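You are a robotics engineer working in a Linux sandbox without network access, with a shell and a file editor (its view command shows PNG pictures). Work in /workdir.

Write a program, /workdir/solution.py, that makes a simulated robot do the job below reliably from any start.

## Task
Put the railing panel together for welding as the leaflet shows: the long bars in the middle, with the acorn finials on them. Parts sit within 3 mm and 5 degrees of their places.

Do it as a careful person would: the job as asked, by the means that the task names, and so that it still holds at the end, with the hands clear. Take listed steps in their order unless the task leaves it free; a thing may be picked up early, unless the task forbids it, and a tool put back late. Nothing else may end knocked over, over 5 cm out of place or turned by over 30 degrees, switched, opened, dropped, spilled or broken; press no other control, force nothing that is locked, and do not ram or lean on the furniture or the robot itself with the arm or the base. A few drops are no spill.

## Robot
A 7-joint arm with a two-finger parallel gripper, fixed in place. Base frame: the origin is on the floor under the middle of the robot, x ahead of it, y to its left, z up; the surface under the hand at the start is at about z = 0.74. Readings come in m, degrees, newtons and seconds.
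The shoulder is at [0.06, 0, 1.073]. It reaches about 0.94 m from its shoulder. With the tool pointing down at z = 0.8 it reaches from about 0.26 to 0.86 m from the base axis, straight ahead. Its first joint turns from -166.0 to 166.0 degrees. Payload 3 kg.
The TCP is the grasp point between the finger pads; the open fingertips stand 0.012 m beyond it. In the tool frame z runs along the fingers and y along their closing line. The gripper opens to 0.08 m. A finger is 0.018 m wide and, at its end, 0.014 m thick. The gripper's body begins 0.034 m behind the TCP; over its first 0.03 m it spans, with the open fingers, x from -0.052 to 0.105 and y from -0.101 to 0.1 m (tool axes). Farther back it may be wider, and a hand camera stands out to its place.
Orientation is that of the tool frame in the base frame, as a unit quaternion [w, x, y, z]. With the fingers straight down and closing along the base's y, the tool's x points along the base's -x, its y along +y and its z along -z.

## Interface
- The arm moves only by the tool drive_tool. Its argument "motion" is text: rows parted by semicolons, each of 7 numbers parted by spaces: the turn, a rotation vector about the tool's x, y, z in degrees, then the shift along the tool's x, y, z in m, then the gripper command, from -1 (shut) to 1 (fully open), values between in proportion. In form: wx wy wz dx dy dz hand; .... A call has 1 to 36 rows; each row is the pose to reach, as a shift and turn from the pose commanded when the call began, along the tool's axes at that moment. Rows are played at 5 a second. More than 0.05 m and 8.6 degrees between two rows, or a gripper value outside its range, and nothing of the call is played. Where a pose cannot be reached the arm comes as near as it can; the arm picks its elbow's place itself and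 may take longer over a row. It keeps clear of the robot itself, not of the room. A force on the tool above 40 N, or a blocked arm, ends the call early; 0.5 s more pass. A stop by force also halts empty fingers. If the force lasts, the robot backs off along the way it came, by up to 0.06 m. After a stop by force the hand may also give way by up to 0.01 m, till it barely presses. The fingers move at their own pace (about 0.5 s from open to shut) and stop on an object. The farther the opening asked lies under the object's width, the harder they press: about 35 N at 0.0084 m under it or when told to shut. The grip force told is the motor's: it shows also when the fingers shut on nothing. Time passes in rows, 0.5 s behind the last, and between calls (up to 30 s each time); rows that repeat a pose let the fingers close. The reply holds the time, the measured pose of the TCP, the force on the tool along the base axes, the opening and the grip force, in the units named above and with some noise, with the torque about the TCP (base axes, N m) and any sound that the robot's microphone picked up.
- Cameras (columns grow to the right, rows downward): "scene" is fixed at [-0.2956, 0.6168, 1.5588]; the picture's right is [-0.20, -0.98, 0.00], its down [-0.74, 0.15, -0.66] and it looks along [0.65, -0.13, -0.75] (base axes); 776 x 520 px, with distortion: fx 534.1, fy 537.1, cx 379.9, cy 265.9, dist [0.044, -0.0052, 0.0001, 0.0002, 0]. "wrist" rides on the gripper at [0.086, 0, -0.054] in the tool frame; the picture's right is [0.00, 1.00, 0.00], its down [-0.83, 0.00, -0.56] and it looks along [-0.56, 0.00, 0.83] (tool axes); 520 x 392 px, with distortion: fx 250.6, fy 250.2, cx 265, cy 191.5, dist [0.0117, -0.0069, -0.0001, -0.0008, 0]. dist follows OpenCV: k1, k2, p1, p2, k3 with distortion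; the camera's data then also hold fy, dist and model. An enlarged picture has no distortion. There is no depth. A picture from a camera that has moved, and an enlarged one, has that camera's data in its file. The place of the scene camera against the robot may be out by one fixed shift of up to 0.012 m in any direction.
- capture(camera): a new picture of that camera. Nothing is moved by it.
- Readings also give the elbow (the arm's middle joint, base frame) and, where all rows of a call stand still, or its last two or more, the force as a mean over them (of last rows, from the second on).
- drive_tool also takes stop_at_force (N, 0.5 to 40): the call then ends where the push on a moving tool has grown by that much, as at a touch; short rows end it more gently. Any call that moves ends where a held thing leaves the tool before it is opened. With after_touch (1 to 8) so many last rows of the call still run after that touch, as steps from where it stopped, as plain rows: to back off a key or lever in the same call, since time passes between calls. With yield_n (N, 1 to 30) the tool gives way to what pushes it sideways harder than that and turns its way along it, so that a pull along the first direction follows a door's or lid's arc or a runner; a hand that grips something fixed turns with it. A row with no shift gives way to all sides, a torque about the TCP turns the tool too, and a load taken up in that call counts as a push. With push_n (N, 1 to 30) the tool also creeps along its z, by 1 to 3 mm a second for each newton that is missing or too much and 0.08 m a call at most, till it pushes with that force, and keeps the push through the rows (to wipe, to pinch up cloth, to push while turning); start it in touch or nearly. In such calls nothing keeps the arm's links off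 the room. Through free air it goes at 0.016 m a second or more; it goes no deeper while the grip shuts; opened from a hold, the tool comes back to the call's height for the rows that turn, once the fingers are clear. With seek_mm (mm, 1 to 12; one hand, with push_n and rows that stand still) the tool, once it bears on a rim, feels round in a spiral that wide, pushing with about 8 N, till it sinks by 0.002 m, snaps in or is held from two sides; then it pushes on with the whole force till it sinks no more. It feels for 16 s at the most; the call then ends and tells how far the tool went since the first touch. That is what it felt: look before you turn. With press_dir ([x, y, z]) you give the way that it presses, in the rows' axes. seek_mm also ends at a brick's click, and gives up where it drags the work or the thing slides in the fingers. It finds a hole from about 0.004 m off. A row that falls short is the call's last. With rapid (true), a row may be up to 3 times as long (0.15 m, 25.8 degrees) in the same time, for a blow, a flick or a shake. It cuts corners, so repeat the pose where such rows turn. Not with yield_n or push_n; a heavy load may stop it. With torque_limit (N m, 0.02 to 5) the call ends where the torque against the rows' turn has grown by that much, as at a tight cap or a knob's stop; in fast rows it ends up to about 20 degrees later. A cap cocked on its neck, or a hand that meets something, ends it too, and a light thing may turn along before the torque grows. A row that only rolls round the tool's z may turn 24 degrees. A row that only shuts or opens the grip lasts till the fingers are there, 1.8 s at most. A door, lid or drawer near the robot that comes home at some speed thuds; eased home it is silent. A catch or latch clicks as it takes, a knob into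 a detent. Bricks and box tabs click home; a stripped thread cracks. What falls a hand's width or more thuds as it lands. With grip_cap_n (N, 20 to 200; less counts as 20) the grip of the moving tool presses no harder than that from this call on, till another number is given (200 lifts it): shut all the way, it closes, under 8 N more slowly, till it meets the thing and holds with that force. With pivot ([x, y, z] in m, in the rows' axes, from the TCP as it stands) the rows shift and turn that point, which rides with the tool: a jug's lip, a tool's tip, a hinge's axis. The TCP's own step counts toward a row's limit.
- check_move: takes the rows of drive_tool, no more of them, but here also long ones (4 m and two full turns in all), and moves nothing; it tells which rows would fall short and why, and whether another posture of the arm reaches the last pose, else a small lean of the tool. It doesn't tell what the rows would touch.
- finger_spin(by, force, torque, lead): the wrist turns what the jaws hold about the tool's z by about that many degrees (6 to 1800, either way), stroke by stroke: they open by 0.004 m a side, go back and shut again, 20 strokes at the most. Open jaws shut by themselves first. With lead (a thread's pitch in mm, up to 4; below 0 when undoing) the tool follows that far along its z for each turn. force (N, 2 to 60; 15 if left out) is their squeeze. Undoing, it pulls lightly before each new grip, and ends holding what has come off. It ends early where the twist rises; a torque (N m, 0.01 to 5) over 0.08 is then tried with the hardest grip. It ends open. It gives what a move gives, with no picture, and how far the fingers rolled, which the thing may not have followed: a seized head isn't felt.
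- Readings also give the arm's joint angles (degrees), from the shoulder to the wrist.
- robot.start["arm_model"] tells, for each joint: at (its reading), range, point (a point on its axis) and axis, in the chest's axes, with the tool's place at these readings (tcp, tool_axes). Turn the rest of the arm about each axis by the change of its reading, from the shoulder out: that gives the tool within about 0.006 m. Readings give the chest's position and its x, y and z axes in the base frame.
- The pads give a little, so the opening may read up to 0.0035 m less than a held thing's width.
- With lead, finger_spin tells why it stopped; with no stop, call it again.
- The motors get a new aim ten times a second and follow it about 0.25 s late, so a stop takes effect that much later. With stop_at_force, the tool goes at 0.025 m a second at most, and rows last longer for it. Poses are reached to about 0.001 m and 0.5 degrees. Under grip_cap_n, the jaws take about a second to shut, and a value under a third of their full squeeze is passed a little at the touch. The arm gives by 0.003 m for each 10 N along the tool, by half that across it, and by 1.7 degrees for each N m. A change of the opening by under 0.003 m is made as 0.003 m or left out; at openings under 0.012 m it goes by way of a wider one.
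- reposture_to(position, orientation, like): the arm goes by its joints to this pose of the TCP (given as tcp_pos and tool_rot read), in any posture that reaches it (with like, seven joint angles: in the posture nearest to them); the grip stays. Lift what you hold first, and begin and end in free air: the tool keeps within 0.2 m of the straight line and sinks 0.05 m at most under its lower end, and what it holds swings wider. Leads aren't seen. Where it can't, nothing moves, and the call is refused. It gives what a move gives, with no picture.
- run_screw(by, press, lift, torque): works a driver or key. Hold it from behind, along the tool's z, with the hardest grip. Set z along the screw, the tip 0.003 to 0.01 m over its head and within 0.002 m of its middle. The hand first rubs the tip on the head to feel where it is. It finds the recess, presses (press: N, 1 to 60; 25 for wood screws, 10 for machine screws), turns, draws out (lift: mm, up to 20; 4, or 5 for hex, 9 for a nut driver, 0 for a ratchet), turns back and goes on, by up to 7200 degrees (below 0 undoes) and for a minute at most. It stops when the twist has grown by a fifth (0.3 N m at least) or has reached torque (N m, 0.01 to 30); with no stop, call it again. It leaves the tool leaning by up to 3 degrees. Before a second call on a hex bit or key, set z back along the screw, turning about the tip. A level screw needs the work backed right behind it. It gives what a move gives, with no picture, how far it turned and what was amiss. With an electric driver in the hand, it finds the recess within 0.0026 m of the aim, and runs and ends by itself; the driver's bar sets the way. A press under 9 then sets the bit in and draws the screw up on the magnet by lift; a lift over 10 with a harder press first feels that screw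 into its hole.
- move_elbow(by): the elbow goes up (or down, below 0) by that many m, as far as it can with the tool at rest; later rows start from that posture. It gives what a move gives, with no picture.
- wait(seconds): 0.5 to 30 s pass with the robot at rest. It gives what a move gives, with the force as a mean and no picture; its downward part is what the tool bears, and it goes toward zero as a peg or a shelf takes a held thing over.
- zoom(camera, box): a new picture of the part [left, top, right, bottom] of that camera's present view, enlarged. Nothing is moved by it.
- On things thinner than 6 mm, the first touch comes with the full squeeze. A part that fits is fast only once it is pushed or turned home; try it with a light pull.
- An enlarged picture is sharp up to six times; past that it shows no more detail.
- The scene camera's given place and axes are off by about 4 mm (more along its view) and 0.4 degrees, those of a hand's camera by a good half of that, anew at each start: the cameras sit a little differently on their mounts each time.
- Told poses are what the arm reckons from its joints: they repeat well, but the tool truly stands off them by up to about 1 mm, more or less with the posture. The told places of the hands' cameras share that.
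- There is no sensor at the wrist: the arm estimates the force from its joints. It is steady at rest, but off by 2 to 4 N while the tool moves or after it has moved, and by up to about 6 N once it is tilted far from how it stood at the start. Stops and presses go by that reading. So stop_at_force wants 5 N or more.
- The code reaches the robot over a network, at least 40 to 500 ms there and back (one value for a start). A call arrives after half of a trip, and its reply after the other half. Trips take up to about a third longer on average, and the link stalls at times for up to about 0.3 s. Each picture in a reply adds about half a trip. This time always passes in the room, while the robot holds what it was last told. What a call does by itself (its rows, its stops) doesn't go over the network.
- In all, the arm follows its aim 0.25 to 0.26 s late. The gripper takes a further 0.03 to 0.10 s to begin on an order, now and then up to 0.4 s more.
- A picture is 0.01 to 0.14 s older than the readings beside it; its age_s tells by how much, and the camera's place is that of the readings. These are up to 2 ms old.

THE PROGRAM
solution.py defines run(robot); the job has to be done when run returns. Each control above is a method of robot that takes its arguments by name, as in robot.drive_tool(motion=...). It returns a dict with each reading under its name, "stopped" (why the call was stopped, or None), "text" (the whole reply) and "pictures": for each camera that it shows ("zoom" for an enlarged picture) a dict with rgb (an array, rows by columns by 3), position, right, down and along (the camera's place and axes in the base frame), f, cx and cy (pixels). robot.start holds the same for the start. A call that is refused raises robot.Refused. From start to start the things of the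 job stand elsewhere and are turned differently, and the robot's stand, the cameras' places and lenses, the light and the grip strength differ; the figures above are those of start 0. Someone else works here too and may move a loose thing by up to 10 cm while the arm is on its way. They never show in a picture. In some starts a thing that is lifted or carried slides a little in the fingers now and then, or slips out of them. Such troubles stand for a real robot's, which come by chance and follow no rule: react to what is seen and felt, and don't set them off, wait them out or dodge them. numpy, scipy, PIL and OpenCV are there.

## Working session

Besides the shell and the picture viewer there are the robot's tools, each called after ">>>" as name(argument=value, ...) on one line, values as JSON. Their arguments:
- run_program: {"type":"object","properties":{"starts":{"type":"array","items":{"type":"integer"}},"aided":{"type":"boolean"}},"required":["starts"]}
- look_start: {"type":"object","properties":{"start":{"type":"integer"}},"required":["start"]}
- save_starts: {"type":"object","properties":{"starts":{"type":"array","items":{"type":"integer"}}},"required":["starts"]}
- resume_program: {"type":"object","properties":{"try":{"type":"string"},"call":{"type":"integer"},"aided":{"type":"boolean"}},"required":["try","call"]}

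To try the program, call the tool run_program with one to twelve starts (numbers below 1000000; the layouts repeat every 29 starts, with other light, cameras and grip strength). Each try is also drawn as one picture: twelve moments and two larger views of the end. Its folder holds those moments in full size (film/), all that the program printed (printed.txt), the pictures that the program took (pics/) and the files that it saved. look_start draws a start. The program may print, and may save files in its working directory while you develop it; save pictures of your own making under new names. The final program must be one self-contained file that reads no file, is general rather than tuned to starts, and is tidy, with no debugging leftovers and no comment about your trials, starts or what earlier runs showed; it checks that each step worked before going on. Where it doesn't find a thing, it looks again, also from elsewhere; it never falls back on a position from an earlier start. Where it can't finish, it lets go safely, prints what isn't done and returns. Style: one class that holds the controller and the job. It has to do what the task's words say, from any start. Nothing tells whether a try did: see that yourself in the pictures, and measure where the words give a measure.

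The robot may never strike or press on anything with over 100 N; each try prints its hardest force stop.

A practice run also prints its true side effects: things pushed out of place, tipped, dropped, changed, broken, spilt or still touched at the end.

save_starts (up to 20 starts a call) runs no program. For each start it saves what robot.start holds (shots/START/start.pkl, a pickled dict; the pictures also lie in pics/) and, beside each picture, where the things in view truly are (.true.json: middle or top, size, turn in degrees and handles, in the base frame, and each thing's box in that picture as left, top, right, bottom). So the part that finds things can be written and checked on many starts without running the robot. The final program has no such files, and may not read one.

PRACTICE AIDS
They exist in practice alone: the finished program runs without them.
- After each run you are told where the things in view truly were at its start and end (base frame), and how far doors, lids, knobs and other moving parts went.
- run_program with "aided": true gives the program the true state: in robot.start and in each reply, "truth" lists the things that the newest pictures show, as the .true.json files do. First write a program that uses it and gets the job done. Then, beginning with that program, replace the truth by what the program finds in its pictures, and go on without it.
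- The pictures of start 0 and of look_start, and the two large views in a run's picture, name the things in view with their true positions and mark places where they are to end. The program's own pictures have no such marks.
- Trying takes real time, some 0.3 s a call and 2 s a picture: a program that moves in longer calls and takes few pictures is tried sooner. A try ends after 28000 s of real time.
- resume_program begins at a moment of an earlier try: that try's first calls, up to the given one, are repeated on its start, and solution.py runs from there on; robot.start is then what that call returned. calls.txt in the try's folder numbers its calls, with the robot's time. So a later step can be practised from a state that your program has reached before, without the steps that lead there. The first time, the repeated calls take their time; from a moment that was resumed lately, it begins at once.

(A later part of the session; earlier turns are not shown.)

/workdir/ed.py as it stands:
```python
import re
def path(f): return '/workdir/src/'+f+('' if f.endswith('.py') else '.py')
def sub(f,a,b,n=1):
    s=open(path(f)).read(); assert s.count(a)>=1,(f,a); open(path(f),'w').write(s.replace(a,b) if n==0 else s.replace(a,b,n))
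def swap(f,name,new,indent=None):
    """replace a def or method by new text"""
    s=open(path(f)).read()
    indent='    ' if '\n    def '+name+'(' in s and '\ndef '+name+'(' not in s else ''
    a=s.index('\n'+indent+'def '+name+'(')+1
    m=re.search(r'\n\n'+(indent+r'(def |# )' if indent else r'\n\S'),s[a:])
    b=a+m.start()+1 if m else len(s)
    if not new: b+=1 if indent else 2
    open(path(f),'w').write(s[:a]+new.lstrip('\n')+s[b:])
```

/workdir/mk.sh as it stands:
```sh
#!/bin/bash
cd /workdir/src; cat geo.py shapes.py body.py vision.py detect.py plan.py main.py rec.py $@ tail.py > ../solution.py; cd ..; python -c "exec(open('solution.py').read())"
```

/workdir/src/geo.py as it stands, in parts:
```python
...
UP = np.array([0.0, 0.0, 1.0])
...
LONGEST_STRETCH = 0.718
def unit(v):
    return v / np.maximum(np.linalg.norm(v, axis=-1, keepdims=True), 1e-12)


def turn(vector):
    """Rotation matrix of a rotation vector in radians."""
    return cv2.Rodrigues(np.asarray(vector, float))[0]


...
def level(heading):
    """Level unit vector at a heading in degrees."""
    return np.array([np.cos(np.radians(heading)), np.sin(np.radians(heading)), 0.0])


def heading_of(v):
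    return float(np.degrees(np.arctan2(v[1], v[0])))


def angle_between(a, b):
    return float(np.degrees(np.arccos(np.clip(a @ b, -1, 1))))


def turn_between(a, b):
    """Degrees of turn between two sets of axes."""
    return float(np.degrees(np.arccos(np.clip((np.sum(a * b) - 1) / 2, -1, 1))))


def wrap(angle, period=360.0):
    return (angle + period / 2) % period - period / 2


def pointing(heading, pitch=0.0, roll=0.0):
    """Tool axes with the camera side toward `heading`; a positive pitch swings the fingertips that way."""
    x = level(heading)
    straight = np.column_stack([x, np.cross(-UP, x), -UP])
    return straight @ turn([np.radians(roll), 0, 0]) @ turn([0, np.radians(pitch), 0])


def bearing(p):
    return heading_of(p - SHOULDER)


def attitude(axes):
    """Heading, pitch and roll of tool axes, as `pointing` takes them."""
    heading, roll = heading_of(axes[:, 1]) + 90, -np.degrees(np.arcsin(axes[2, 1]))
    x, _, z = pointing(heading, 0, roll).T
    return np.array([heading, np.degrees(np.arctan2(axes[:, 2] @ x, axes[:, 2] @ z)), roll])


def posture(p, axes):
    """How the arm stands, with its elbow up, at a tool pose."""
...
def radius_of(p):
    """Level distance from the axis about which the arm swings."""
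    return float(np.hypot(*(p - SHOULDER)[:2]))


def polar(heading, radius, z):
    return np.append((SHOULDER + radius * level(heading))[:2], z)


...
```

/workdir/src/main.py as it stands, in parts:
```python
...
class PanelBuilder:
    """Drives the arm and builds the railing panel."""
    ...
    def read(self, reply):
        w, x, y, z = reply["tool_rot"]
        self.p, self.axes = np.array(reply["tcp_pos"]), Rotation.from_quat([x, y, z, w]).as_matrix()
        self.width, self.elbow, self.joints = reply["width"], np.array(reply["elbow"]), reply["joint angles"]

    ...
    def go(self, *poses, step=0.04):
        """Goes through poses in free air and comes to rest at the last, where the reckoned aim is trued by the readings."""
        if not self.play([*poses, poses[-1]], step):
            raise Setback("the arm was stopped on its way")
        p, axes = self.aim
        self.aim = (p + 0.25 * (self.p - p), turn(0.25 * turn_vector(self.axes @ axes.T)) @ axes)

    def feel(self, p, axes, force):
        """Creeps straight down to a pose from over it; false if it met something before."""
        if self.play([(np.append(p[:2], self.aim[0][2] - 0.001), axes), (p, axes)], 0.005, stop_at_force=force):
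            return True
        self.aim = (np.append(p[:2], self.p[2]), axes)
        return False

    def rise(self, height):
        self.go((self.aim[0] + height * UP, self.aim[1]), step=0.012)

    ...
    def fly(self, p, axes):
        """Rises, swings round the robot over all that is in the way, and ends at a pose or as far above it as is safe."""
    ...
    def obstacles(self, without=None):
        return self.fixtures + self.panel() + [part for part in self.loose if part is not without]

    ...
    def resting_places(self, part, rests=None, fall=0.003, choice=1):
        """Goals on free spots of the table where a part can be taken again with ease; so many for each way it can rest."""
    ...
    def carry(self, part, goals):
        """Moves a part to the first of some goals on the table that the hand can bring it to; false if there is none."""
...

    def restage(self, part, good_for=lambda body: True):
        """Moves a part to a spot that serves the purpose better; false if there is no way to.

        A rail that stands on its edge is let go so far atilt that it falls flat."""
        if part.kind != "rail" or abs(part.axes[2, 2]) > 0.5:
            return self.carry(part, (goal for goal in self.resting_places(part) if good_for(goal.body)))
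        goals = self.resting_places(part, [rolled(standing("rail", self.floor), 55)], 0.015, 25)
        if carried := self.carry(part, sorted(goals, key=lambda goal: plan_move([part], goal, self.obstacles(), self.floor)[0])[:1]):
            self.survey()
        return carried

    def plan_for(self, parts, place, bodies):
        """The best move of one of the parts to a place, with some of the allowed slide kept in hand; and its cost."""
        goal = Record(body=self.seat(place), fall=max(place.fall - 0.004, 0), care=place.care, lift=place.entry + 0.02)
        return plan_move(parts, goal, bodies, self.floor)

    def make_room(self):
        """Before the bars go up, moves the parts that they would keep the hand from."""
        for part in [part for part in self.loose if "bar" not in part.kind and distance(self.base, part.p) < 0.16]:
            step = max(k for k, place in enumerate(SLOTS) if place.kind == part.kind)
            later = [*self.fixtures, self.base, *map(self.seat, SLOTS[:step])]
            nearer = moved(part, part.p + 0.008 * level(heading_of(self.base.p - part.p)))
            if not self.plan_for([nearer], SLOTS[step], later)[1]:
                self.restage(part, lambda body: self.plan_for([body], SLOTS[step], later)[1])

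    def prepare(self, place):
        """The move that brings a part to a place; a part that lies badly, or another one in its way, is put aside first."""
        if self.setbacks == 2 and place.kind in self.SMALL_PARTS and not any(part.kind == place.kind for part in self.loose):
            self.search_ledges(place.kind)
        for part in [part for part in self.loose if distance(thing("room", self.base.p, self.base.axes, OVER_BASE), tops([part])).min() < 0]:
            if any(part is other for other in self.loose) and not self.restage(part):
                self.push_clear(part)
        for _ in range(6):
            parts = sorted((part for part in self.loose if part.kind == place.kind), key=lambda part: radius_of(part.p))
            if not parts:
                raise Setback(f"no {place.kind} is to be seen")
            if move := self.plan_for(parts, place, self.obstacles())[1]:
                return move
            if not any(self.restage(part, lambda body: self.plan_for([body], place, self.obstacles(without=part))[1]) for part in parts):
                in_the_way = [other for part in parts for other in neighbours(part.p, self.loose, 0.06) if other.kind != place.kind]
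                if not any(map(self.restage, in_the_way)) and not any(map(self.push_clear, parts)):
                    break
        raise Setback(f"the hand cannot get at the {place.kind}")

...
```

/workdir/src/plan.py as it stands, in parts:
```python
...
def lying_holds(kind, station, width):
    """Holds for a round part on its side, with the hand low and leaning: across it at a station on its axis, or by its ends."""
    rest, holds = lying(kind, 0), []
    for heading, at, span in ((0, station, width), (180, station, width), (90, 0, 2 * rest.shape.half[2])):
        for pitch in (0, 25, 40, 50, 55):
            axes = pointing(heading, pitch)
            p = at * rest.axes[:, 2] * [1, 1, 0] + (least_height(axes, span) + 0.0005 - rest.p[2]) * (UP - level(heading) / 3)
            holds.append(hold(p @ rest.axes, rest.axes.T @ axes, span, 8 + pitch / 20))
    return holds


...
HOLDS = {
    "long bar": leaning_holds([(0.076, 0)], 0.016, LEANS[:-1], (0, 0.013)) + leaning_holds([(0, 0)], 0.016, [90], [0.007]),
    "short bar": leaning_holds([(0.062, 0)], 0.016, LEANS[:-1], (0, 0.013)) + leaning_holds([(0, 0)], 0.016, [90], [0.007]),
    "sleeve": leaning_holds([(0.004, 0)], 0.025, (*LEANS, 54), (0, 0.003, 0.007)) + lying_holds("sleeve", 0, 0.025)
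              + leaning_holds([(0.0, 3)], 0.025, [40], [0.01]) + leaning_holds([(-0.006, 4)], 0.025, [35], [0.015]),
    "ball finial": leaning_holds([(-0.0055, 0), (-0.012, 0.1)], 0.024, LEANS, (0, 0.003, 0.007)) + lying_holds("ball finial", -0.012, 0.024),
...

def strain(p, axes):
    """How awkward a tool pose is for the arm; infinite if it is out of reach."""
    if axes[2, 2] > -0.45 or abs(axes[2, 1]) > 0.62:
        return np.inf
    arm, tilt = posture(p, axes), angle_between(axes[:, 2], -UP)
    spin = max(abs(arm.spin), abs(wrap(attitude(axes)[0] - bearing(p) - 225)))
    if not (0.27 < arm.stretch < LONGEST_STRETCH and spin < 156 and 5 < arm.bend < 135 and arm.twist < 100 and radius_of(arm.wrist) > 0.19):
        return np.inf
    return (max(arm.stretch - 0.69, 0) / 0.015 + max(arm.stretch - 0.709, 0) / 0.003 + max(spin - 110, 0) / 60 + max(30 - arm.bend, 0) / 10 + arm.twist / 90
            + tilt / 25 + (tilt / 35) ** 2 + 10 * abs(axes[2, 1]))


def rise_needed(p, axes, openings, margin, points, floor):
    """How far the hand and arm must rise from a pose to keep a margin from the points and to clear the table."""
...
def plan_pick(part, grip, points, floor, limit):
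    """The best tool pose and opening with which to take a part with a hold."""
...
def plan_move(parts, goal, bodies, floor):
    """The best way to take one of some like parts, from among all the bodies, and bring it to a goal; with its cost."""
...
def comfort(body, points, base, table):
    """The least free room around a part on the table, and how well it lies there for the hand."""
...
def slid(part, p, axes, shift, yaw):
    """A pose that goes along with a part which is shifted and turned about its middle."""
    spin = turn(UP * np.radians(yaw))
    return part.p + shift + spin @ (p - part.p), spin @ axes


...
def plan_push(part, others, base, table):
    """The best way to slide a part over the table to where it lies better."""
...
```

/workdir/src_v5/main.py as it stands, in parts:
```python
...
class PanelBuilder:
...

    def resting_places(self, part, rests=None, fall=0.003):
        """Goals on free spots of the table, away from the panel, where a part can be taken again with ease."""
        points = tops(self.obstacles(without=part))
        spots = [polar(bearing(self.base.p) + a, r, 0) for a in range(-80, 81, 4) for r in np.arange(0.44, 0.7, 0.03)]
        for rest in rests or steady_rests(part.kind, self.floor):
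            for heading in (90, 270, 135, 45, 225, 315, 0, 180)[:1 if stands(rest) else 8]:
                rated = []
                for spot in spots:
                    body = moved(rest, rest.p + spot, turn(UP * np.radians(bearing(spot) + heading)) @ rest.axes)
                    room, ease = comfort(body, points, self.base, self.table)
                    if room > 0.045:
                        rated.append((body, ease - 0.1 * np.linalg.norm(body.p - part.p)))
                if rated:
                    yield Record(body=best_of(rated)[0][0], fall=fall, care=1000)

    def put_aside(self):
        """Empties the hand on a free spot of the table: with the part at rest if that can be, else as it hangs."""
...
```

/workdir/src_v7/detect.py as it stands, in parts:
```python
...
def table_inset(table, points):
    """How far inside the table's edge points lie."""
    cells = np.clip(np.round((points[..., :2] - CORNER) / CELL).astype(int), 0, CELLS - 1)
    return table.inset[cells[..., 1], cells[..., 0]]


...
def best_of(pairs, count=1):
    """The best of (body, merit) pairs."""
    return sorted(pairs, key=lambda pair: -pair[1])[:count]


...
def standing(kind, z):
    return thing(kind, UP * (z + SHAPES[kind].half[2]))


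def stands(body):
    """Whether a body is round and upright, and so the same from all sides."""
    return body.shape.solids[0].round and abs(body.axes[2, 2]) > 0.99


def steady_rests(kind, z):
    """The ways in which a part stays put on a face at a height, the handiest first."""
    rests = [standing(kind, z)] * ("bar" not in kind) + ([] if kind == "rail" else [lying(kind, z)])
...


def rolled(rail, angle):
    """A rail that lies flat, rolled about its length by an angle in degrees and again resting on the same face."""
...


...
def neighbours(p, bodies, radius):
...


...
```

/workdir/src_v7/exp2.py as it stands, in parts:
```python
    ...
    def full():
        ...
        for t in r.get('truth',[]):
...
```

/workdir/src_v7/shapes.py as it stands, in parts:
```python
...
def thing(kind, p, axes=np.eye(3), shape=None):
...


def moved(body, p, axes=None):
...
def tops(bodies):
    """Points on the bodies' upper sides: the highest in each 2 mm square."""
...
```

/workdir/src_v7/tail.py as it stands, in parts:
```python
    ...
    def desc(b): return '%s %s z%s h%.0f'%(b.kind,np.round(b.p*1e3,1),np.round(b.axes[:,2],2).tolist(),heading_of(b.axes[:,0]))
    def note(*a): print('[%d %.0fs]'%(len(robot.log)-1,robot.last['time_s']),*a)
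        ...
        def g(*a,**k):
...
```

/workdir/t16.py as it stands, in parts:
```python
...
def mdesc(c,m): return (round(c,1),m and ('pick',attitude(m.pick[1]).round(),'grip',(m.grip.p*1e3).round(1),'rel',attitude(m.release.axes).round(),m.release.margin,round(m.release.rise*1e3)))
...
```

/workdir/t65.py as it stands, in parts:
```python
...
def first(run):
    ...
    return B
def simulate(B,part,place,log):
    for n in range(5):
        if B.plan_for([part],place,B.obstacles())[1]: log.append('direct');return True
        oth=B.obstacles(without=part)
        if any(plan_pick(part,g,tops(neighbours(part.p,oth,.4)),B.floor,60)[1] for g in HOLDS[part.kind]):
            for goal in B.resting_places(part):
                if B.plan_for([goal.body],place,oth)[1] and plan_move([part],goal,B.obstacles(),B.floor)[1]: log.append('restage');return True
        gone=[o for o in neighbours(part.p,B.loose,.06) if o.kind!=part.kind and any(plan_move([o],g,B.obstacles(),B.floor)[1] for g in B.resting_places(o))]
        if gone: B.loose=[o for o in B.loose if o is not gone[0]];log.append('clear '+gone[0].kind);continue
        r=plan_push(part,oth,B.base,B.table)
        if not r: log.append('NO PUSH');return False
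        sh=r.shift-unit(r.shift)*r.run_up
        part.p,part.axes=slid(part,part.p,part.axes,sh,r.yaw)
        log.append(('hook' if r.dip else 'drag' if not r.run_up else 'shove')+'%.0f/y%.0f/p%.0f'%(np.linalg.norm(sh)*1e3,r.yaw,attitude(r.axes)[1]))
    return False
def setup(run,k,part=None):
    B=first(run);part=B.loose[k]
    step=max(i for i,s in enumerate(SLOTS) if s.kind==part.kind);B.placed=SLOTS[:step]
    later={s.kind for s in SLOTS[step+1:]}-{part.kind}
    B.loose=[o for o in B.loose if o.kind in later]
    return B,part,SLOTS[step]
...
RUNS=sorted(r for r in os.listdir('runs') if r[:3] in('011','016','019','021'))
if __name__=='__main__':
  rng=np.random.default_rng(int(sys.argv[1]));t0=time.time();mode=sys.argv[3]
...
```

```bash
cd /workdir && cat t22.py | head -40; cat > t66.py <<'E'
from t65 import *
def cases(*files):
    out=[]
    for f in files:
        for l in open(f):
            if 'FAIL' in l and int(l.split(' r')[-1].split()[0] if 0 else __import__('re').search(r' r(\d+) ',l).group(1))<880: out.append(eval(l.split('|')[1]))
    return out
def make(c):
    run,k,p,axes=c;B,part,place=setup(run,k);part=moved(part,p,np.array(axes));B.loose.append(part);return B,part,place
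def top(B,part,s=1500,n=450):
    im=np.full((n,n,3),40,np.uint8)
    rows,cols=np.indices((n,n));P=np.dstack([part.p[0]+(cols-n/2)/s,part.p[1]-(rows-n/2)/s]);im[table_inset(B.table,P)>0]=(110,70,40)
    for o in B.obstacles():
        pts=tops([o]);pts=pts[np.argsort(pts[:,2])]
        for q in pts:
            c=(0,0,255) if o is part else (int(min(255,100+(q[2]-.74)*900)),)*3
            cv2.circle(im,(int(n/2+(q[0]-part.p[0])*s),int(n/2-(q[1]-part.p[1])*s)),3,c,-1)
    d=-level(bearing(part.p));cv2.arrowedLine(im,(n//2,n//2),(int(n/2+d[0]*150),int(n/2-d[1]*150)),(0,255,255),1,tipLength=.05)
    return im
if __name__=='__main__':
    ims=[]
    for i,c in enumerate(cases(*sys.argv[1:])):
        B,part,place=make(c);im=top(B,part);cv2.putText(im,'%d %s r%.0f'%(i,part.kind,radius_of(part.p)*1e3),(4,16),0,.6,(0,255,0),1);ims.append(im)
    while len(ims)%4: ims.append(ims[0]*0)
    cv2.imwrite('v/a.png',np.vstack([np.hstack(ims[i:i+4]) for i in range(0,len(ims),4)]))
E
cp o1.txt mc1.txt; cp o2.txt mc2.txt; python t66.py mc1.txt mc2.txt
```

```text
from t16 import *
def mapimg(B,extra=()):
    im=np.zeros((CELLS,CELLS,3),np.uint8);im[B.table.inset>0]=(90,60,30);im[B.table.inset>0.03]=(140,90,40)
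    for b in B.obstacles()+list(extra):
        P=b.p+b.shape.skin@b.axes.T;c=np.round((P[:,:2]-CORNER)/CELL).astype(int).clip(0,CELLS-1)
        im[c[:,1],c[:,0]]=(0,255,255) if b.kind in HOLDS else (0,0,255) if b.kind=='unknown' else (255,255,255)
    cv2.circle(im,(400,400),4,(0,255,0),-1)
    return cv2.resize(im[250:750,330:780][::-1],None,fx=1.5,fy=1.5,interpolation=cv2.INTER_NEAREST)
if __name__=='__main__':
    B=builder('010_start33',772);B2=builder('010_start36',540)
    mont([mapimg(B),mapimg(B2)],'v/a.png',2)
    for part in [p for p in B.loose if p.kind=='ball finial']:
        oth=B.obstacles(without=part);pts=tops(oth);print(desc(part))
        for g in HOLDS[part.kind][-12:]:
            o=(gape(g.width),)*2;res=[]
            for axes in alike(part):
              for skew,_ in SKEWS:
                A=axes@g.axes@skew;p=part.p+axes@g.p
                if abs((axes@g.axes)[2,1])<0.15 and strain(p,A)<np.inf:
                    res.append((round(rise_needed(p,A,o,0.003,pts,B.floor)*1e3,1),round(rise_needed(p,A,o,0.003,pts[:0],B.floor)*1e3,1),attitude(A).round().tolist(),bool(clear_of(part,p,A,o))))
            print('   ',sorted(res)[:2])
```

View /workdir/v/a.png

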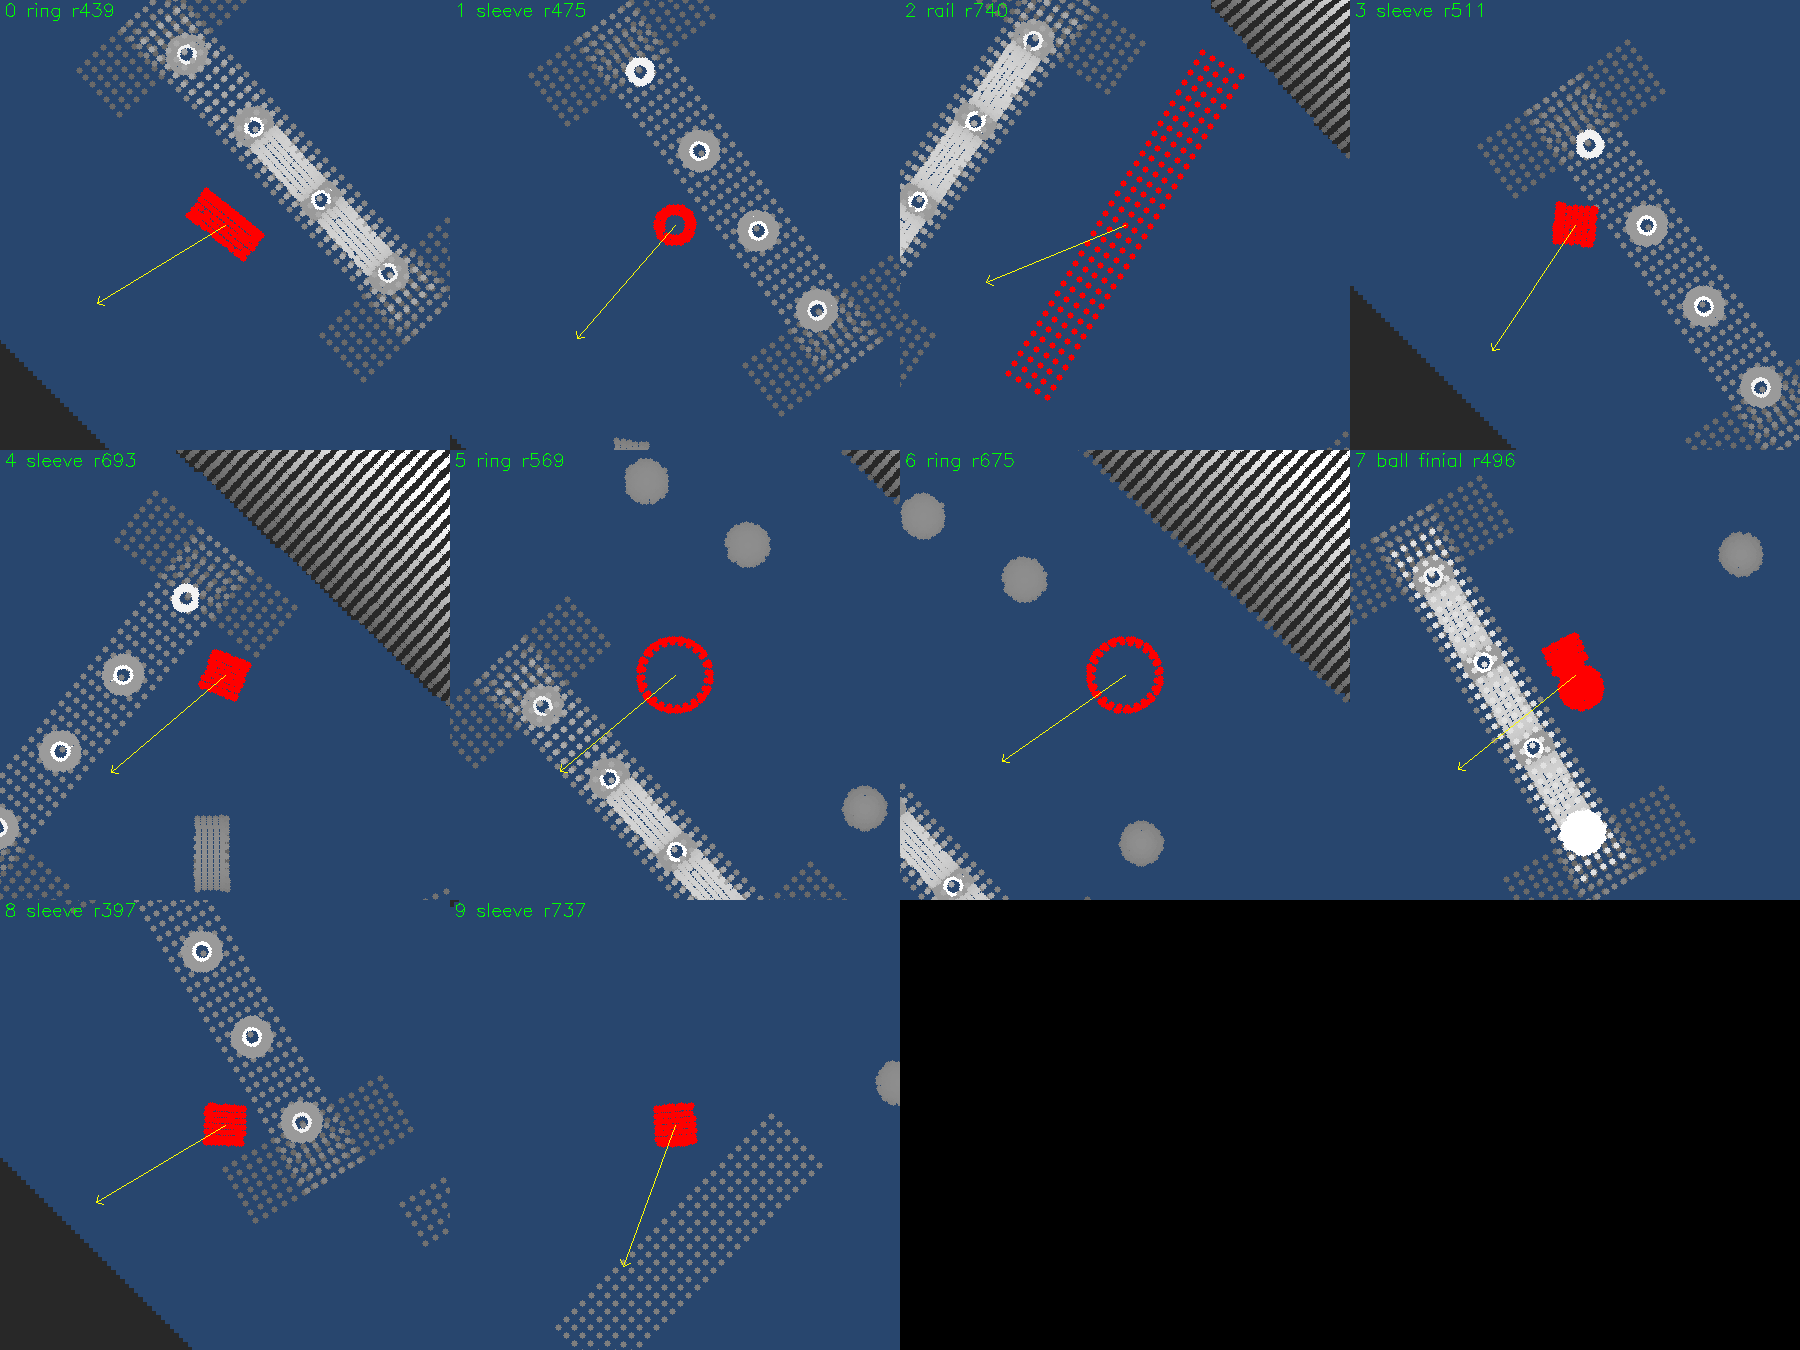

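```bash
cd /workdir && cat > src/exp7.py <<'E'

def job(robot):
    B=PanelBuilder(robot);b=8
    B.opening=0.05
    for r,pitch,off in [(.5,-15,0),(.5,-28,0),(.44,-15,0),(.44,-24,0),(.38,0,0),(.32,0,0),(.38,-15,0),(.47,-15,25),(.47,-15,-25),(.47,-15,50),(.47,-15,-50),(.47,-26,15),(.47,-26,-15),(.47,-26,30),(.47,-26,-30),(.47,-26,50),(.47,-26,-50),(.40,-15,30),(.40,-15,-60),(.56,-26,20),(.56,-26,-35),(.58,45,180),(.66,45,180),(.66,45,160)]:
        B.fly(polar(b,0.58,1.05),pointing(b+270,20))
        axes=pointing(b+180+off,pitch);p=polar(b,r,.79)
        try:
            B.fly(p+.22*UP,axes);B.go((p+.075*UP,axes),step=.025);e1=(B.p-p-.075*UP)*1e3;B.go((p+.03*UP,axes),step=.02)
            f=B.feel(p,axes,9);l=robot.last;a=posture(p,axes)
            note(r,pitch,off,f,'err',e1,(B.p-p)*1e3,'%.1f'%turn_between(B.axes,axes),np.array(l['ft_force']),np.array(l['joint angles']).round(),'elb',((B.elbow-a.elbow)*1e3).round(),'model bend %.0f tw %.0f'%(a.bend,a.twist))
            B.rise(.035)
        except Setback as e: note(r,pitch,off,e,robot.last['text'][:100],robot.last['joint angles'])
    B.fly(polar(b,0.58,1.05),pointing(b+270,20));note(B.joints)
E
./mk.sh exp7.py
```

```text
(no output)
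```

>>> run_program(starts=[25], aided=true)

```text
start 25: the program ran to its end; ended at 427 s after 144 calls; force stops 0; side effects: none; picture: runs/024_start25/film.png
truly, at the start (base frame, m): railing base middle [0.481, 0.36, 0.758], turned 35.0 degrees; short round bar middle [0.198, 0.629, 0.82], turned -45.0 degrees; spacer sleeve middle [0.41, 0.534, 0.752], turned -54.0 degrees; ball finial middle [0.32, 0.808, 0.763], turned -119.0 degrees; long round bar middle [0.304, 0.735, 0.834], turned -45.0 degrees; spacer sleeve middle [0.21, 0.53, 0.752], turned 29.0 degrees; acorn finial middle [0.393, 0.687, 0.764], turned -74.0 degrees; long round bar middle [0.233, 0.665, 0.834], turned -45.0 degrees; spacer sleeve middle [0.376, 0.461, 0.752], turned -65.0 degrees; acorn finial middle [0.492, 0.551, 0.764], turned 138.0 degrees; short round bar middle [0.269, 0.7, 0.82], turned -45.0 degrees; spacer sleeve middle [0.283, 0.496, 0.752], turned -148.0 degrees; ball finial middle [0.387, 0.762, 0.763], turned -93.0 degrees; drilled rail middle [0.637, 0.215, 0.747], turned 44.0 degrees; drilled rail middle [0.823, -0.018, 0.747], turned -174.0 degrees; tube ring middle [0.634, 0.096, 0.764], turned 153.0 degrees
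truly, at the end (base frame, m): railing base middle [0.481, 0.36, 0.758], turned 35.0 degrees; short round bar middle [0.198, 0.629, 0.82], turned -45.0 degrees; spacer sleeve middle [0.41, 0.534, 0.752], turned -54.0 degrees; ball finial middle [0.32, 0.808, 0.763], turned -119.0 degrees; long round bar middle [0.304, 0.735, 0.834], turned -45.0 degrees; spacer sleeve middle [0.21, 0.53, 0.752], turned 29.0 degrees; acorn finial middle [0.393, 0.687, 0.764], turned -74.0 degrees; long round bar middle [0.233, 0.665, 0.834], turned -45.0 degrees; spacer sleeve middle [0.376, 0.461, 0.752], turned -65.0 degrees; acorn finial middle [0.492, 0.551, 0.764], turned 138.0 degrees; short round bar middle [0.269, 0.7, 0.82], turned -45.0 degrees; spacer sleeve middle [0.283, 0.496, 0.752], turned -148.0 degrees; ball finial middle [0.387, 0.762, 0.763], turned -93.0 degrees; drilled rail middle [0.637, 0.215, 0.747], turned 44.0 degrees; drilled rail middle [0.823, -0.018, 0.747], turned -174.0 degrees; tube ring middle [0.632, 0.097, 0.764], turned 153.0 degrees
```

```bash
cd /workdir && grep -v feel runs/024_start25/out.txt | sed -E 's/ +/ /g' | cut -c1-220
```

```text
[5 15s] 0.5 -15 0 True err [ 0.2 -0.5 -0.2] [ 0.4 0.7 -0.4] 0.3 [-0.3 0.7 -0.4] [ 11. 24. -0. 144. 16. -4. -12.] elb [-44. 5. 41.] model bend 19 tw 180
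[11 33s] 0.5 -28 0 True err [-0.5 0.3 -0.2] [ 0.8 -0.2 -0.2] 0.2 [-0.5 0.1 -0.1] [ 2. 29. 8. 148. 8. -25. -9.] elb [ 3. -13. -1.] model bend 0 tw 180
[17 50s] 0.44 -15 0 True err [ 0.2 0.1 -0.2] [-0.2 0.2 -0.2] 0.2 [-0.8 0.4 1.8] [ 6. 20. 4. 155. 8. -10. -7.] elb [-35. -6. 28.] model bend 13 tw 180
[23 68s] 0.44 -24 0 True err [-0. -0.4 -0.1] [-0.1 0.7 0.3] 0.4 [-1. 1.3 1. ] [ 11. 24. -3. 158. -2. -25. 2.] elb [-1. 5. 0.] model bend 0 tw 180
[29 84s] 0.38 0 0 True err [-0.6 0.3 -0.2] [-0.5 -0.6 -0.3] 0.2 [-1.6 0.3 0.9] [ -5. 13. 10. 158. -13. 9. 9.] elb [ 3. -20. -0.] model bend 9 tw 0
[35 101s] 0.32 0 0 True err [-0.1 -0. -0.1] [-0.3 0.6 -0.2] 0.4 [-1.1 -0.5 0.7] [-18. 9. 18. 167. -31. 6. 22.] elb [ 5. -32. -2.] model bend 3 tw 0
[41 118s] 0.38 -15 0 True err [-0. 0.1 0.2] [0.1 0. 0.2] 0.2 [-1.2 0.9 0.3] [ -2. 17. 15. 164. 18. -17. -15.] elb [-20. -12. 14.] model bend 7 tw 180
[47 134s] 0.47 -15 25 True err [-0.5 0.4 0.7] [-0.1 0.3 0.4] 0.1 [-2.1 1.5 0.4] [ 12. 22. 4. 142. 65. 3. -82.] elb [-24. -9. 21.] model bend 14 tw 159
[53 152s] 0.47 -15 -25 True err [-0. -0.3 0.2] [-0.2 -0.1 0.3] 0.3 [-0.7 1.5 1. ] [ 27. 23. -20. 148. -22. -4. 48.] elb [-35. 55. 21.] model bend 14 tw 159
[59 168s] 0.47 -15 50 True err [-0. 0.3 -0.2] [ 0.2 0.6 -0.2] 0.2 [-0.9 -0.8 1.8] [ 2. 21. 10. 143. 51. 9. -98.] elb [ 0. -24. 3.] model bend 13 tw 51
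[65 184s] 0.47 -15 -50 True err [-0.6 0.5 -0.3] [-0. -0. -0.4] 0.3 [0.2 1.4 0.6] [ 9. 21. -5. 142. -55. 11. 100.] elb [-5. 14. 3.] model bend 13 tw 51
[71 203s] 0.47 -26 15 True err [-0. 0.1 -0.1] [0.6 0.1 0.3] 0.2 [-1.9 1. -0.5] [ 14. 24. 0. 133. 131. 5. -139.] elb [-11. 18. 6.] model bend 6 tw 80
[77 222s] 0.47 -26 -15 True err [ 0.1 -0.5 -0. ] [-0.6 0.4 0.3] 0.2 [-0.8 1. 0.2] [ -31. 27. 30. 138. -120. 16. 119.] elb [-12. -96. 2.] model bend 6 tw 80
[84 241s] 0.47 -26 30 True err [ 0.1 0.7 -0.4] [ 0.6 0.5 -0.5] 0.3 [-1.3 0.6 0.7] [ -50. 45. 62. 144. 62. -24. -107.] elb [ 17. -182. -59.] model bend 12 tw 86
[90 259s] 0.47 -26 -30 True err [ 0.2 -0. -0.2] [0.1 0.2 0.5] 0.2 [-1.7 -0.3 0.3] [ -49. 34. 50. 141. -110. 33. 118.] elb [ -12. -140. -20.] model bend 12 tw 86
[97 279s] 0.47 -26 50 True err [-0.3 0.2 -0.4] [0.4 0.6 0.5] 0.2 [-1.6 0.9 -0.6] [ -22. 24. 31. 140. 77. 8. -128.] elb [ 5. -65. -4.] model bend 19 tw 81
[103 296s] 0.47 -26 -50 True err [ 0.1 0.4 -0. ] [0.1 0.3 0.1] 0.1 [-1.8 0.6 -0.5] [ 51. 29. -44. 142. -65. 2. 120.] elb [-21. 101. -13.] model bend 19 tw 81
[109 314s] 0.4 -15 30 True err [-0.1 0.6 -0.2] [-0.1 0.5 0.1] 0.1 [ 0.2 -0.2 0. ] [ 22. 17. -4. 149. 92. 6. -111.] elb [-29. 18. 16.] model bend 11 tw 144
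[115 332s] 0.4 -15 -60 True err [ 0.2 0.2 -0.4] [-0.3 -0.4 0.1] 0.2 [-0.3 0.7 1.3] [ 17. 16. -14. 152. -63. 10. 118.] elb [-9. 23. 4.] model bend 14 tw 60
[121 350s] 0.56 -26 20 True err [ 0.2 -0.1 0.1] [ 0.3 -0.3 0.1] 0.1 [-1.4 0.2 0.4] [-20. 36. 35. 130. 60. -11. -84.] elb [ -3. -81. 5.] model bend 12 tw 141
[127 369s] 0.56 -26 -35 False err [-0.3 0.2 -0.6] [ 0.1 -0.1 10.6] 0.2 [-1.8 1.1 2.2] [ 37. 32. -32. 132. -48. -1. 87.] elb [-28. 85. 4.] model bend 15 tw 64
[131 384s] STOP None [9.2, 25.9, -1.5, 142.2, -1.2, -32.8, -178.7] [-1.6, 2.6, -0.4]
[131 384s] 0.58 45 180 the arm was stopped on its way time_s: 384.1
tcp_pos: [0.635, 0.0801, 0.8779]
tool_rot: [-0.027, 0.922, 0.065, 0.38]
ft_force: [-1. [9.2, 25.9, -1.5, 142.2, -1.2, -32.8, -178.7]
[136 401s] 0.66 45 180 True err [ 0.1 0.6 -0.2] [0.3 0. 1.2] 0.3 [-1.3 0.7 4.2] [ 10. 46. -3. 121. -3. -32. -176.] elb [ 10. 9. -19.] model bend 7 tw 180
[142 420s] 0.66 45 160 True err [0.5 0.1 0.9] [ 0.1 -0.3 1.2] 0.3 [-1.7 0.3 4.3] [ 22. 43. -17. 103. -131. 8. -26.] elb [-6. 44. -5.] model bend 16 tw 120
[144 427s] [-16.4, 9.2, 31.4, 112.0, -27.2, 65.6, -70.7]
[144 427s] thuds []
[144 427s] end real 399 cpu 1
```

```bash
cd /workdir && python - <<'E'
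from ed import *
swap('plan','strain','''
def strain(p, axes):
    """How awkward a tool pose is for the arm; infinite if it is out of reach."""
    if axes[2, 2] > -0.45 or abs(axes[2, 1]) > 0.62:
        return np.inf
    arm, tilt = posture(p, axes), angle_between(axes[:, 2], -UP)
    spin = max(abs(arm.spin), abs(wrap(attitude(axes)[0] - bearing(p) - 225)))
    if not (0.27 < arm.stretch < LONGEST_STRETCH and spin < 156 and 5 < arm.bend < 135 and arm.twist < 100 and radius_of(arm.wrist) > 0.19):
        return np.inf
    unsteady = arm.bend < 14 and arm.stretch < 0.7
    return (max(arm.stretch - 0.69, 0) / 0.015 + max(arm.stretch - 0.709, 0) / 0.003 + max(spin - 110, 0) / 60
            + max(30 - arm.bend, 0) / 10 + 10 * unsteady + arm.twist / 90 + tilt / 25 + (tilt / 35) ** 2 + 10 * abs(axes[2, 1]))
''')
sub('plan','for pitch in (0, 25, 40, 50, 55):','for pitch in (0, 25, -25, 40, 50, 55):')
sub('plan','8 + pitch / 20','8 + abs(pitch) / 20')
sub('main','''            if not any(self.restage(part, lambda body: self.plan_for([body], place, self.obstacles(without=part))[1]) for part in parts):
                in_the_way = [other for part in parts for other in neighbours(part.p, self.loose, 0.06) if other.kind != place.kind]
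                if not any(map(self.restage, in_the_way)) and not any(map(self.push_clear, parts)):
                    break
''','''            if not any(self.restage(part, lambda body: self.plan_for([body], place, self.obstacles(without=part))[1]) for part in parts):
                in_the_way = [other for part in parts for other in neighbours(part.p, self.loose, 0.06) if other.kind != place.kind]
                if not any(map(self.free, parts + in_the_way)) and not any(map(self.push_clear, parts)):
                    break
''')
sub('main','''    def plan_for(self''','''    def free(self, part):
        """Moves a part to a spot where it lies more freely; false if there is no way to."""
        return self.restage(part, lambda body: np.linalg.norm(body.p - part.p) > 0.04)

    def plan_for(self''')
s=open('t65.py').read()
s=s.replace("        gone=[","""        gs=[g for g in B.resting_places(part) if np.linalg.norm(g.body.p-part.p)>.04 and plan_move([part],g,B.obstacles(),B.floor)[1]]
        if gs: part.p,part.axes=gs[0].body.p,gs[0].body.axes;log.append('free');continue
        gone=[""")
open('t65.py','w').write(s)
E
cat > t67.py <<'E'
from t66 import *
for i,c in enumerate(cases(*sys.argv[1:])):
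    B,part,place=make(c);log=[];t=time.time();print(i,part.kind,simulate(B,part,place,log),log,round(time.time()-t),flush=True)
E
python t67.py mc1.txt > o1.txt & python t67.py mc2.txt; wait; cat o1.txt
```

```text
0 sleeve False ['NO PUSH'] 22
1 sleeve False ['NO PUSH'] 27
2 ring False ['NO PUSH'] 12
3 ring False ['NO PUSH'] 14
4 ball finial True ['restage'] 8
5 sleeve False ['NO PUSH'] 24
6 sleeve False ['free', 'NO PUSH'] 31
0 ring False ['NO PUSH'] 96
1 sleeve False ['NO PUSH'] 13
2 rail False ['hook60/y0/p20', 'NO PUSH'] 17
```

```bash
cd /workdir && cat > t68.py <<'E'
from t66 import *
C=cases('mc2.txt')
for i in map(int,sys.argv[1:]):
    B,part,place=make(C[i]);oth=B.obstacles(without=part);print(desc(part),desc(B.base),place.centre,[desc(f) for f in B.fixtures])
    pts=tops(neighbours(part.p,oth,.4))
    for g in HOLDS[part.kind]:
        c,r=plan_pick(part,g,pts,B.floor,60)
        if r: print('  pick',(g.p*1e3).round(),round(c,1),attitude(r[1]).round())
    for goal in B.resting_places(part):
        print('  goal',desc(goal.body),'r%.0f'%(radius_of(goal.body.p)*1e3),mdesc(*plan_move([part],goal,B.obstacles(),B.floor)),'|',mdesc(*B.plan_for([goal.body],place,oth)))
E
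python t68.py 3 6 | cut -c1-300
```

```text
ring [611.5 388.4 749.8] z[0.0, 0.0, 1.0] h-59 base [474.7 271.6 739.9] z[0.0, 0.0, 1.0] h133 [0.07 0.   0.1 ] ['leaflet [704.  423.6 739.8] z[0.31, 0.33, 0.89] h-43', 'tray [735.   14.4 739.8] z[0.0, 0.0, 1.0] h45', 'rack [214.4 576.5 739.8] z[0.0, 0.0, 1.0] h45']
  pick [0. 0. 8.] 0.0 [256.   0.  -0.]
  goal ring [628.8 372.6 763.8] z[-0.55, 0.84, 0.0] h123 r680 (inf, None) | (np.float64(6.6), ('pick', array([213.,  -0.,  -0.]), 'grip', array([13., 21.,  0.]), 'rel', array([-47.,  15.,   0.]), 0.003, 6))
  goal ring [628.8 372.6 763.8] z[0.55, -0.84, 0.0] h-57 r680 (inf, None) | (np.float64(6.6), ('pick', array([213.,   0.,   0.]), 'grip', array([13., 21.,  0.]), 'rel', array([-47.,  15.,   0.]), 0.003, 6))
  goal ring [628.8 372.6 763.8] z[-0.98, 0.2, 0.0] h168 r680 (inf, None) | (np.float64(6.6), ('pick', array([258.,  -0.,  -0.]), 'grip', array([13., 21.,  0.]), 'rel', array([-47.,  15.,   0.]), 0.003, 6))
  goal ring [628.8 372.6 763.8] z[0.2, 0.98, 0.0] h78 r680 (inf, None) | (np.float64(6.6), ('pick', array([168.,  -0.,  -0.]), 'grip', array([13., 21.,  0.]), 'rel', array([-47.,  15.,   0.]), 0.003, 6))
  goal ring [628.8 372.6 763.8] z[-0.2, -0.98, 0.0] h-102 r680 (inf, None) | (np.float64(6.6), ('pick', array([-12.,  -0.,  -0.]), 'grip', array([13., 21.,  0.]), 'rel', array([-47.,  15.,   0.]), 0.003, 6))
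  goal ring [628.8 372.6 763.8] z[0.98, -0.2, 0.0] h-12 r680 (inf, None) | (np.float64(6.6), ('pick', array([258.,   0.,   0.]), 'grip', array([13., 21.,  0.]), 'rel', array([-47.,  15.,   0.]), 0.003, 6))
  goal ring [628.8 372.6 763.8] z[0.84, 0.55, 0.0] h33 r680 (inf, None) | (np.float64(6.6), ('pick', array([-57.,   0.,   0.]), 'grip', array([13., 21.,  0.]), 'rel', array([-47.,  15.,   0.]), 0.003, 6))
  goal ring [628.8 372.6 763.8] z[-0.84, -0.55, 0.0] h-147 r680 (inf, None) | (np.float64(6.6), ('pick', array([-57.,  -0.,  -0.]), 'grip', array([13., 21.,  0.]), 'rel', array([-47.,  15.,   0.]), 0.003, 6))
  goal ring [628.8 372.6 749.8] z[0.0, 0.0, 1.0] h123 r680 (np.float64(2.6), ('pick', array([256.,   0.,  -0.]), 'grip', array([0., 0., 8.]), 'rel', array([203.,   0.,  -0.]), 0.012, 0)) | (inf, None)
sleeve [310.9 692.8 752.3] z[0.09, -1.0, 0.0] h-0 base [622.2 328.6 739.9] z[0.0, 0.0, 1.0] h54 [0.1  0.   0.05] ['leaflet [755.8 482.1 739.8] z[0.34, 0.3, 0.89] h-48', 'tray [840.5  50.1 739.8] z[0.0, 0.0, 1.0] h45', 'rack [320.3 611.8 739.8] z[0.0, 0.0, 1.0] h45']
  pick [-3.  0.  4.] 7.5 [-67.  -0.  -0.]
  pick [-7.  0.  4.] 2.5 [-85.  -0.  -0.]
  pick [-3.  0. -1.] 2.5 [-85.  -0.  -0.]
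  pick [-3. -0.  1.] 2.5 [-85.   0.   0.]
  pick [-3. -1.  0.] 7.5 [-13.  -0.   0.]
  pick [-5. -2.  0.] 2.9 [185.  -5.   0.]
  pick [-5. -2.  0.] 2.8 [5. 5. 0.]
  pick [-5. -2.  0.] 2.9 [185.  -5.   0.]
  pick [-5. -2.  0.] 2.8 [185.   5.   0.]
  pick [-8. -3.  0.] 2.9 [185.  -5.  -0.]
  goal sleeve [197.8 665.9 752.3] z[0.0, 0.0, 1.0] h168 r680 (inf, None) | (np.float64(18.1), ('pick', array([-27.,  45.,  -0.]), 'grip', array([-4.9,  0. ,  8.9]), 'rel', array([-51.,  45.,  -0.]), 0.003, 22))
  goal sleeve [197.8 665.9 752.3] z[-0.98, 0.2, 0.0] h168 r680 (np.float64(9.9), ('pick', array([-85.,  -0.,  -0.]), 'grip', array([-7.,  0.,  4.]), 'rel', array([-12.,  -0.,  -0.]), 0.012, 0)) | (inf, None)
  goal sleeve [197.8 665.9 752.3] z[0.98, -0.2, 0.0] h-12 r680 (np.float64(9.9), ('pick', array([-85.,  -0.,  -0.]), 'grip', array([-7.,  0.,  4.]), 'rel', array([-12.,  -0.,  -0.]), 0.012, 0)) | (inf, None)
  goal sleeve [197.8 665.9 752.3] z[-0.84, -0.55, 0.0] h-147 r680 (np.float64(9.9), ('pick', array([-85.,  -0.,  -0.]), 'grip', array([-7.,  0.,  4.]), 'rel', array([213.,  -0.,  -0.]), 0.012, 0)) | (inf, None)
  goal sleeve [197.8 665.9 752.3] z[-0.55, 0.84, 0.0] h123 r680 (np.float64(9.9), ('pick', array([-85.,  -0.,  -0.]), 'grip', array([-7.,  0.,  4.]), 'rel', array([-57.,  -0.,  -0.]), 0.012, 0)) | (inf, None)
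  goal sleeve [197.8 665.9 752.3] z[0.55, -0.84, 0.0] h-57 r680 (np.float64(9.9), ('pick', array([-85.,  -0.,  -0.]), 'grip', array([-7.,  0.,  4.]), 'rel', array([-57.,  -0.,  -0.]), 0.012, 0)) | (inf, None)
  goal sleeve [197.8 665.9 752.3] z[0.84, 0.55, 0.0] h33 r680 (np.float64(9.9), ('pick', array([-85.,  -0.,  -0.]), 'grip', array([-7.,  0.,  4.]), 'rel', array([33., -0., -0.]), 0.012, 0)) | (inf, None)
  goal sleeve [197.8 665.9 752.3] z[0.2, 0.98, 0.0] h78 r680 (np.float64(9.9), ('pick', array([-85.,  -0.,  -0.]), 'grip', array([-7.,  0.,  4.]), 'rel', array([258.,  -0.,  -0.]), 0.012, 0)) | (inf, None)
  goal sleeve [197.8 665.9 752.3] z[-0.2, -0.98, 0.0] h-102 r680 (np.float64(9.9), ('pick', array([-85.,  -0.,  -0.]), 'grip', array([-7.,  0.,  4.]), 'rel', array([258.,   0.,  -0.]), 0.012, 0)) | (inf, None)
```

```bash
cd /workdir && python - <<'E'
from ed import *
swap('main','resting_places','''
    def resting_places(self, part, rests=None, fall=0.003):
        """Goals for each way a part can rest, on a few free spots of the table where it can be taken again; the best spots first."""
        points, goals = tops(self.obstacles(without=part)), []
        spots = [polar(bearing(self.base.p) + a, r, 0) for a in range(-80, 81, 4) for r in np.arange(0.44, 0.7, 0.03)]
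        for rest in rests or steady_rests(part.kind, self.floor):
            for heading in (90, 270, 135, 45, 225, 315, 0, 180)[:1 if stands(rest) else 8]:
                bodies = [moved(rest, rest.p + spot, turn(UP * np.radians(bearing(spot) + heading)) @ rest.axes) for spot in spots]
                rated = [(body, ease - 0.1 * np.linalg.norm(body.p - part.p)) for body in bodies
                         for room, ease in [comfort(body, points, self.base, self.table)] if room > 0.045]
                for rank in range(4):
                    for best, _ in best_of(rated):
                        goals.append((rank, Record(body=best, fall=fall, care=1000, lift=0.05)))
                        rated = [pair for pair in rated if np.linalg.norm(pair[0].p - best.p) > 0.1]
        return [goal for _, goal in sorted(goals, key=lambda pair: pair[0])]
''')
swap('main','free','')
swap('main','restage','''
    def restage(self, part, good_for=lambda body: True):
        """Moves a part to a spot that serves the purpose better; false if there is no way to.

        A rail that stands on its edge is let go so far atilt that it falls flat."""
        points = tops(neighbours(part.p, self.obstacles(without=part), 0.4))
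        if not any(plan_pick(part, grip, points, self.floor, 60)[1] for grip in HOLDS[part.kind]):
            return False
        if part.kind != "rail" or abs(part.axes[2, 2]) > 0.5:
            return self.carry(part, (goal for goal in self.resting_places(part) if good_for(goal.body)))
        goals = self.resting_places(part, [rolled(standing("rail", self.floor), 55)], 0.015)
        if carried := self.carry(part, sorted(goals, key=lambda goal: plan_move([part], goal, self.obstacles(), self.floor)[0])[:1]):
            self.survey()
        return carried

    def bring_closer(self, part, place):
        """Moves a part to a spot from which it can go to a place, or else to one from which it can go to such a spot."""
        others = self.obstacles(without=part)

        def direct(body):
            return self.plan_for([body], place, others)[1]

        if self.restage(part, direct):
            return True
        handy = [goal for goal in self.resting_places(part, steady_rests(part.kind, self.floor)[:1])[:8] if direct(goal.body)]
        return self.restage(part, lambda body: any(plan_move([body], goal, others, self.floor)[1] for goal in handy))
''')
sub('main','''            if not any(self.restage(part, lambda body: self.plan_for([body], place, self.obstacles(without=part))[1]) for part in parts):''','''            if not any(self.bring_closer(part, place) for part in parts):''')
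sub('main','any(map(self.free, parts + in_the_way))','any(map(self.restage, in_the_way))')
s=open('t65.py').read()
a=s.index('def simulate');b=s.index('def setup')
s=s[:a]+'''class Done(Exception): pass
def simulate(B,part,place,log):
    def pick(m): B.cur=m.part
    def set_down(goal):
        B.loose=[o for o in B.loose if o is not B.cur]+[goal.body];log.append('%s>z%.1f r%.0f'%(B.cur.kind[:4],goal.body.axes[2,2],radius_of(goal.body.p)*1e3));return True
    def push(p):
        r=plan_push(p,B.obstacles(without=p),B.base,B.table)
        if not r: log.append('NO PUSH');return False
        sh=r.shift-unit(r.shift)*r.run_up
        p.p,p.axes=slid(p,p.p,p.axes,sh,r.yaw)
        log.append(('hook' if r.dip else 'drag' if not r.run_up else 'shove')+'%.0f/y%.0f/p%.0f'%(np.linalg.norm(sh)*1e3,r.yaw,attitude(r.axes)[1]));return True
    def survey():
        r=B.loose[-1];B.loose[-1]=thing('rail',np.append(r.p[:2],B.floor+.0075),turn(UP*np.radians(heading_of(r.axes[:,0]))))
    B.pick,B.set_down,B.push_clear,B.survey=pick,set_down,push,survey
    try: B.prepare(place);return True
    except Setback: return False
'''+s[b:]
open('t65.py','w').write(s)
E
python t67.py mc1.txt > o1.txt & python t67.py mc2.txt; wait; cat o1.txt
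```

```text
0 sleeve False ['NO PUSH'] 11
1 sleeve False ['NO PUSH'] 10
2 ring False ['NO PUSH'] 11
3 ring True ['ring>z1.0 r680', 'ring>z0.0 r680'] 64
4 ball finial True ['ball>z0.1 r680'] 13
5 sleeve False ['NO PUSH'] 10
6 sleeve False ['shove140/y0/p0', 'NO PUSH'] 291
0 ring False ['NO PUSH'] 35
1 sleeve False ['NO PUSH'] 11
2 rail False ['hook60/y0/p20', 'NO PUSH'] 13
```

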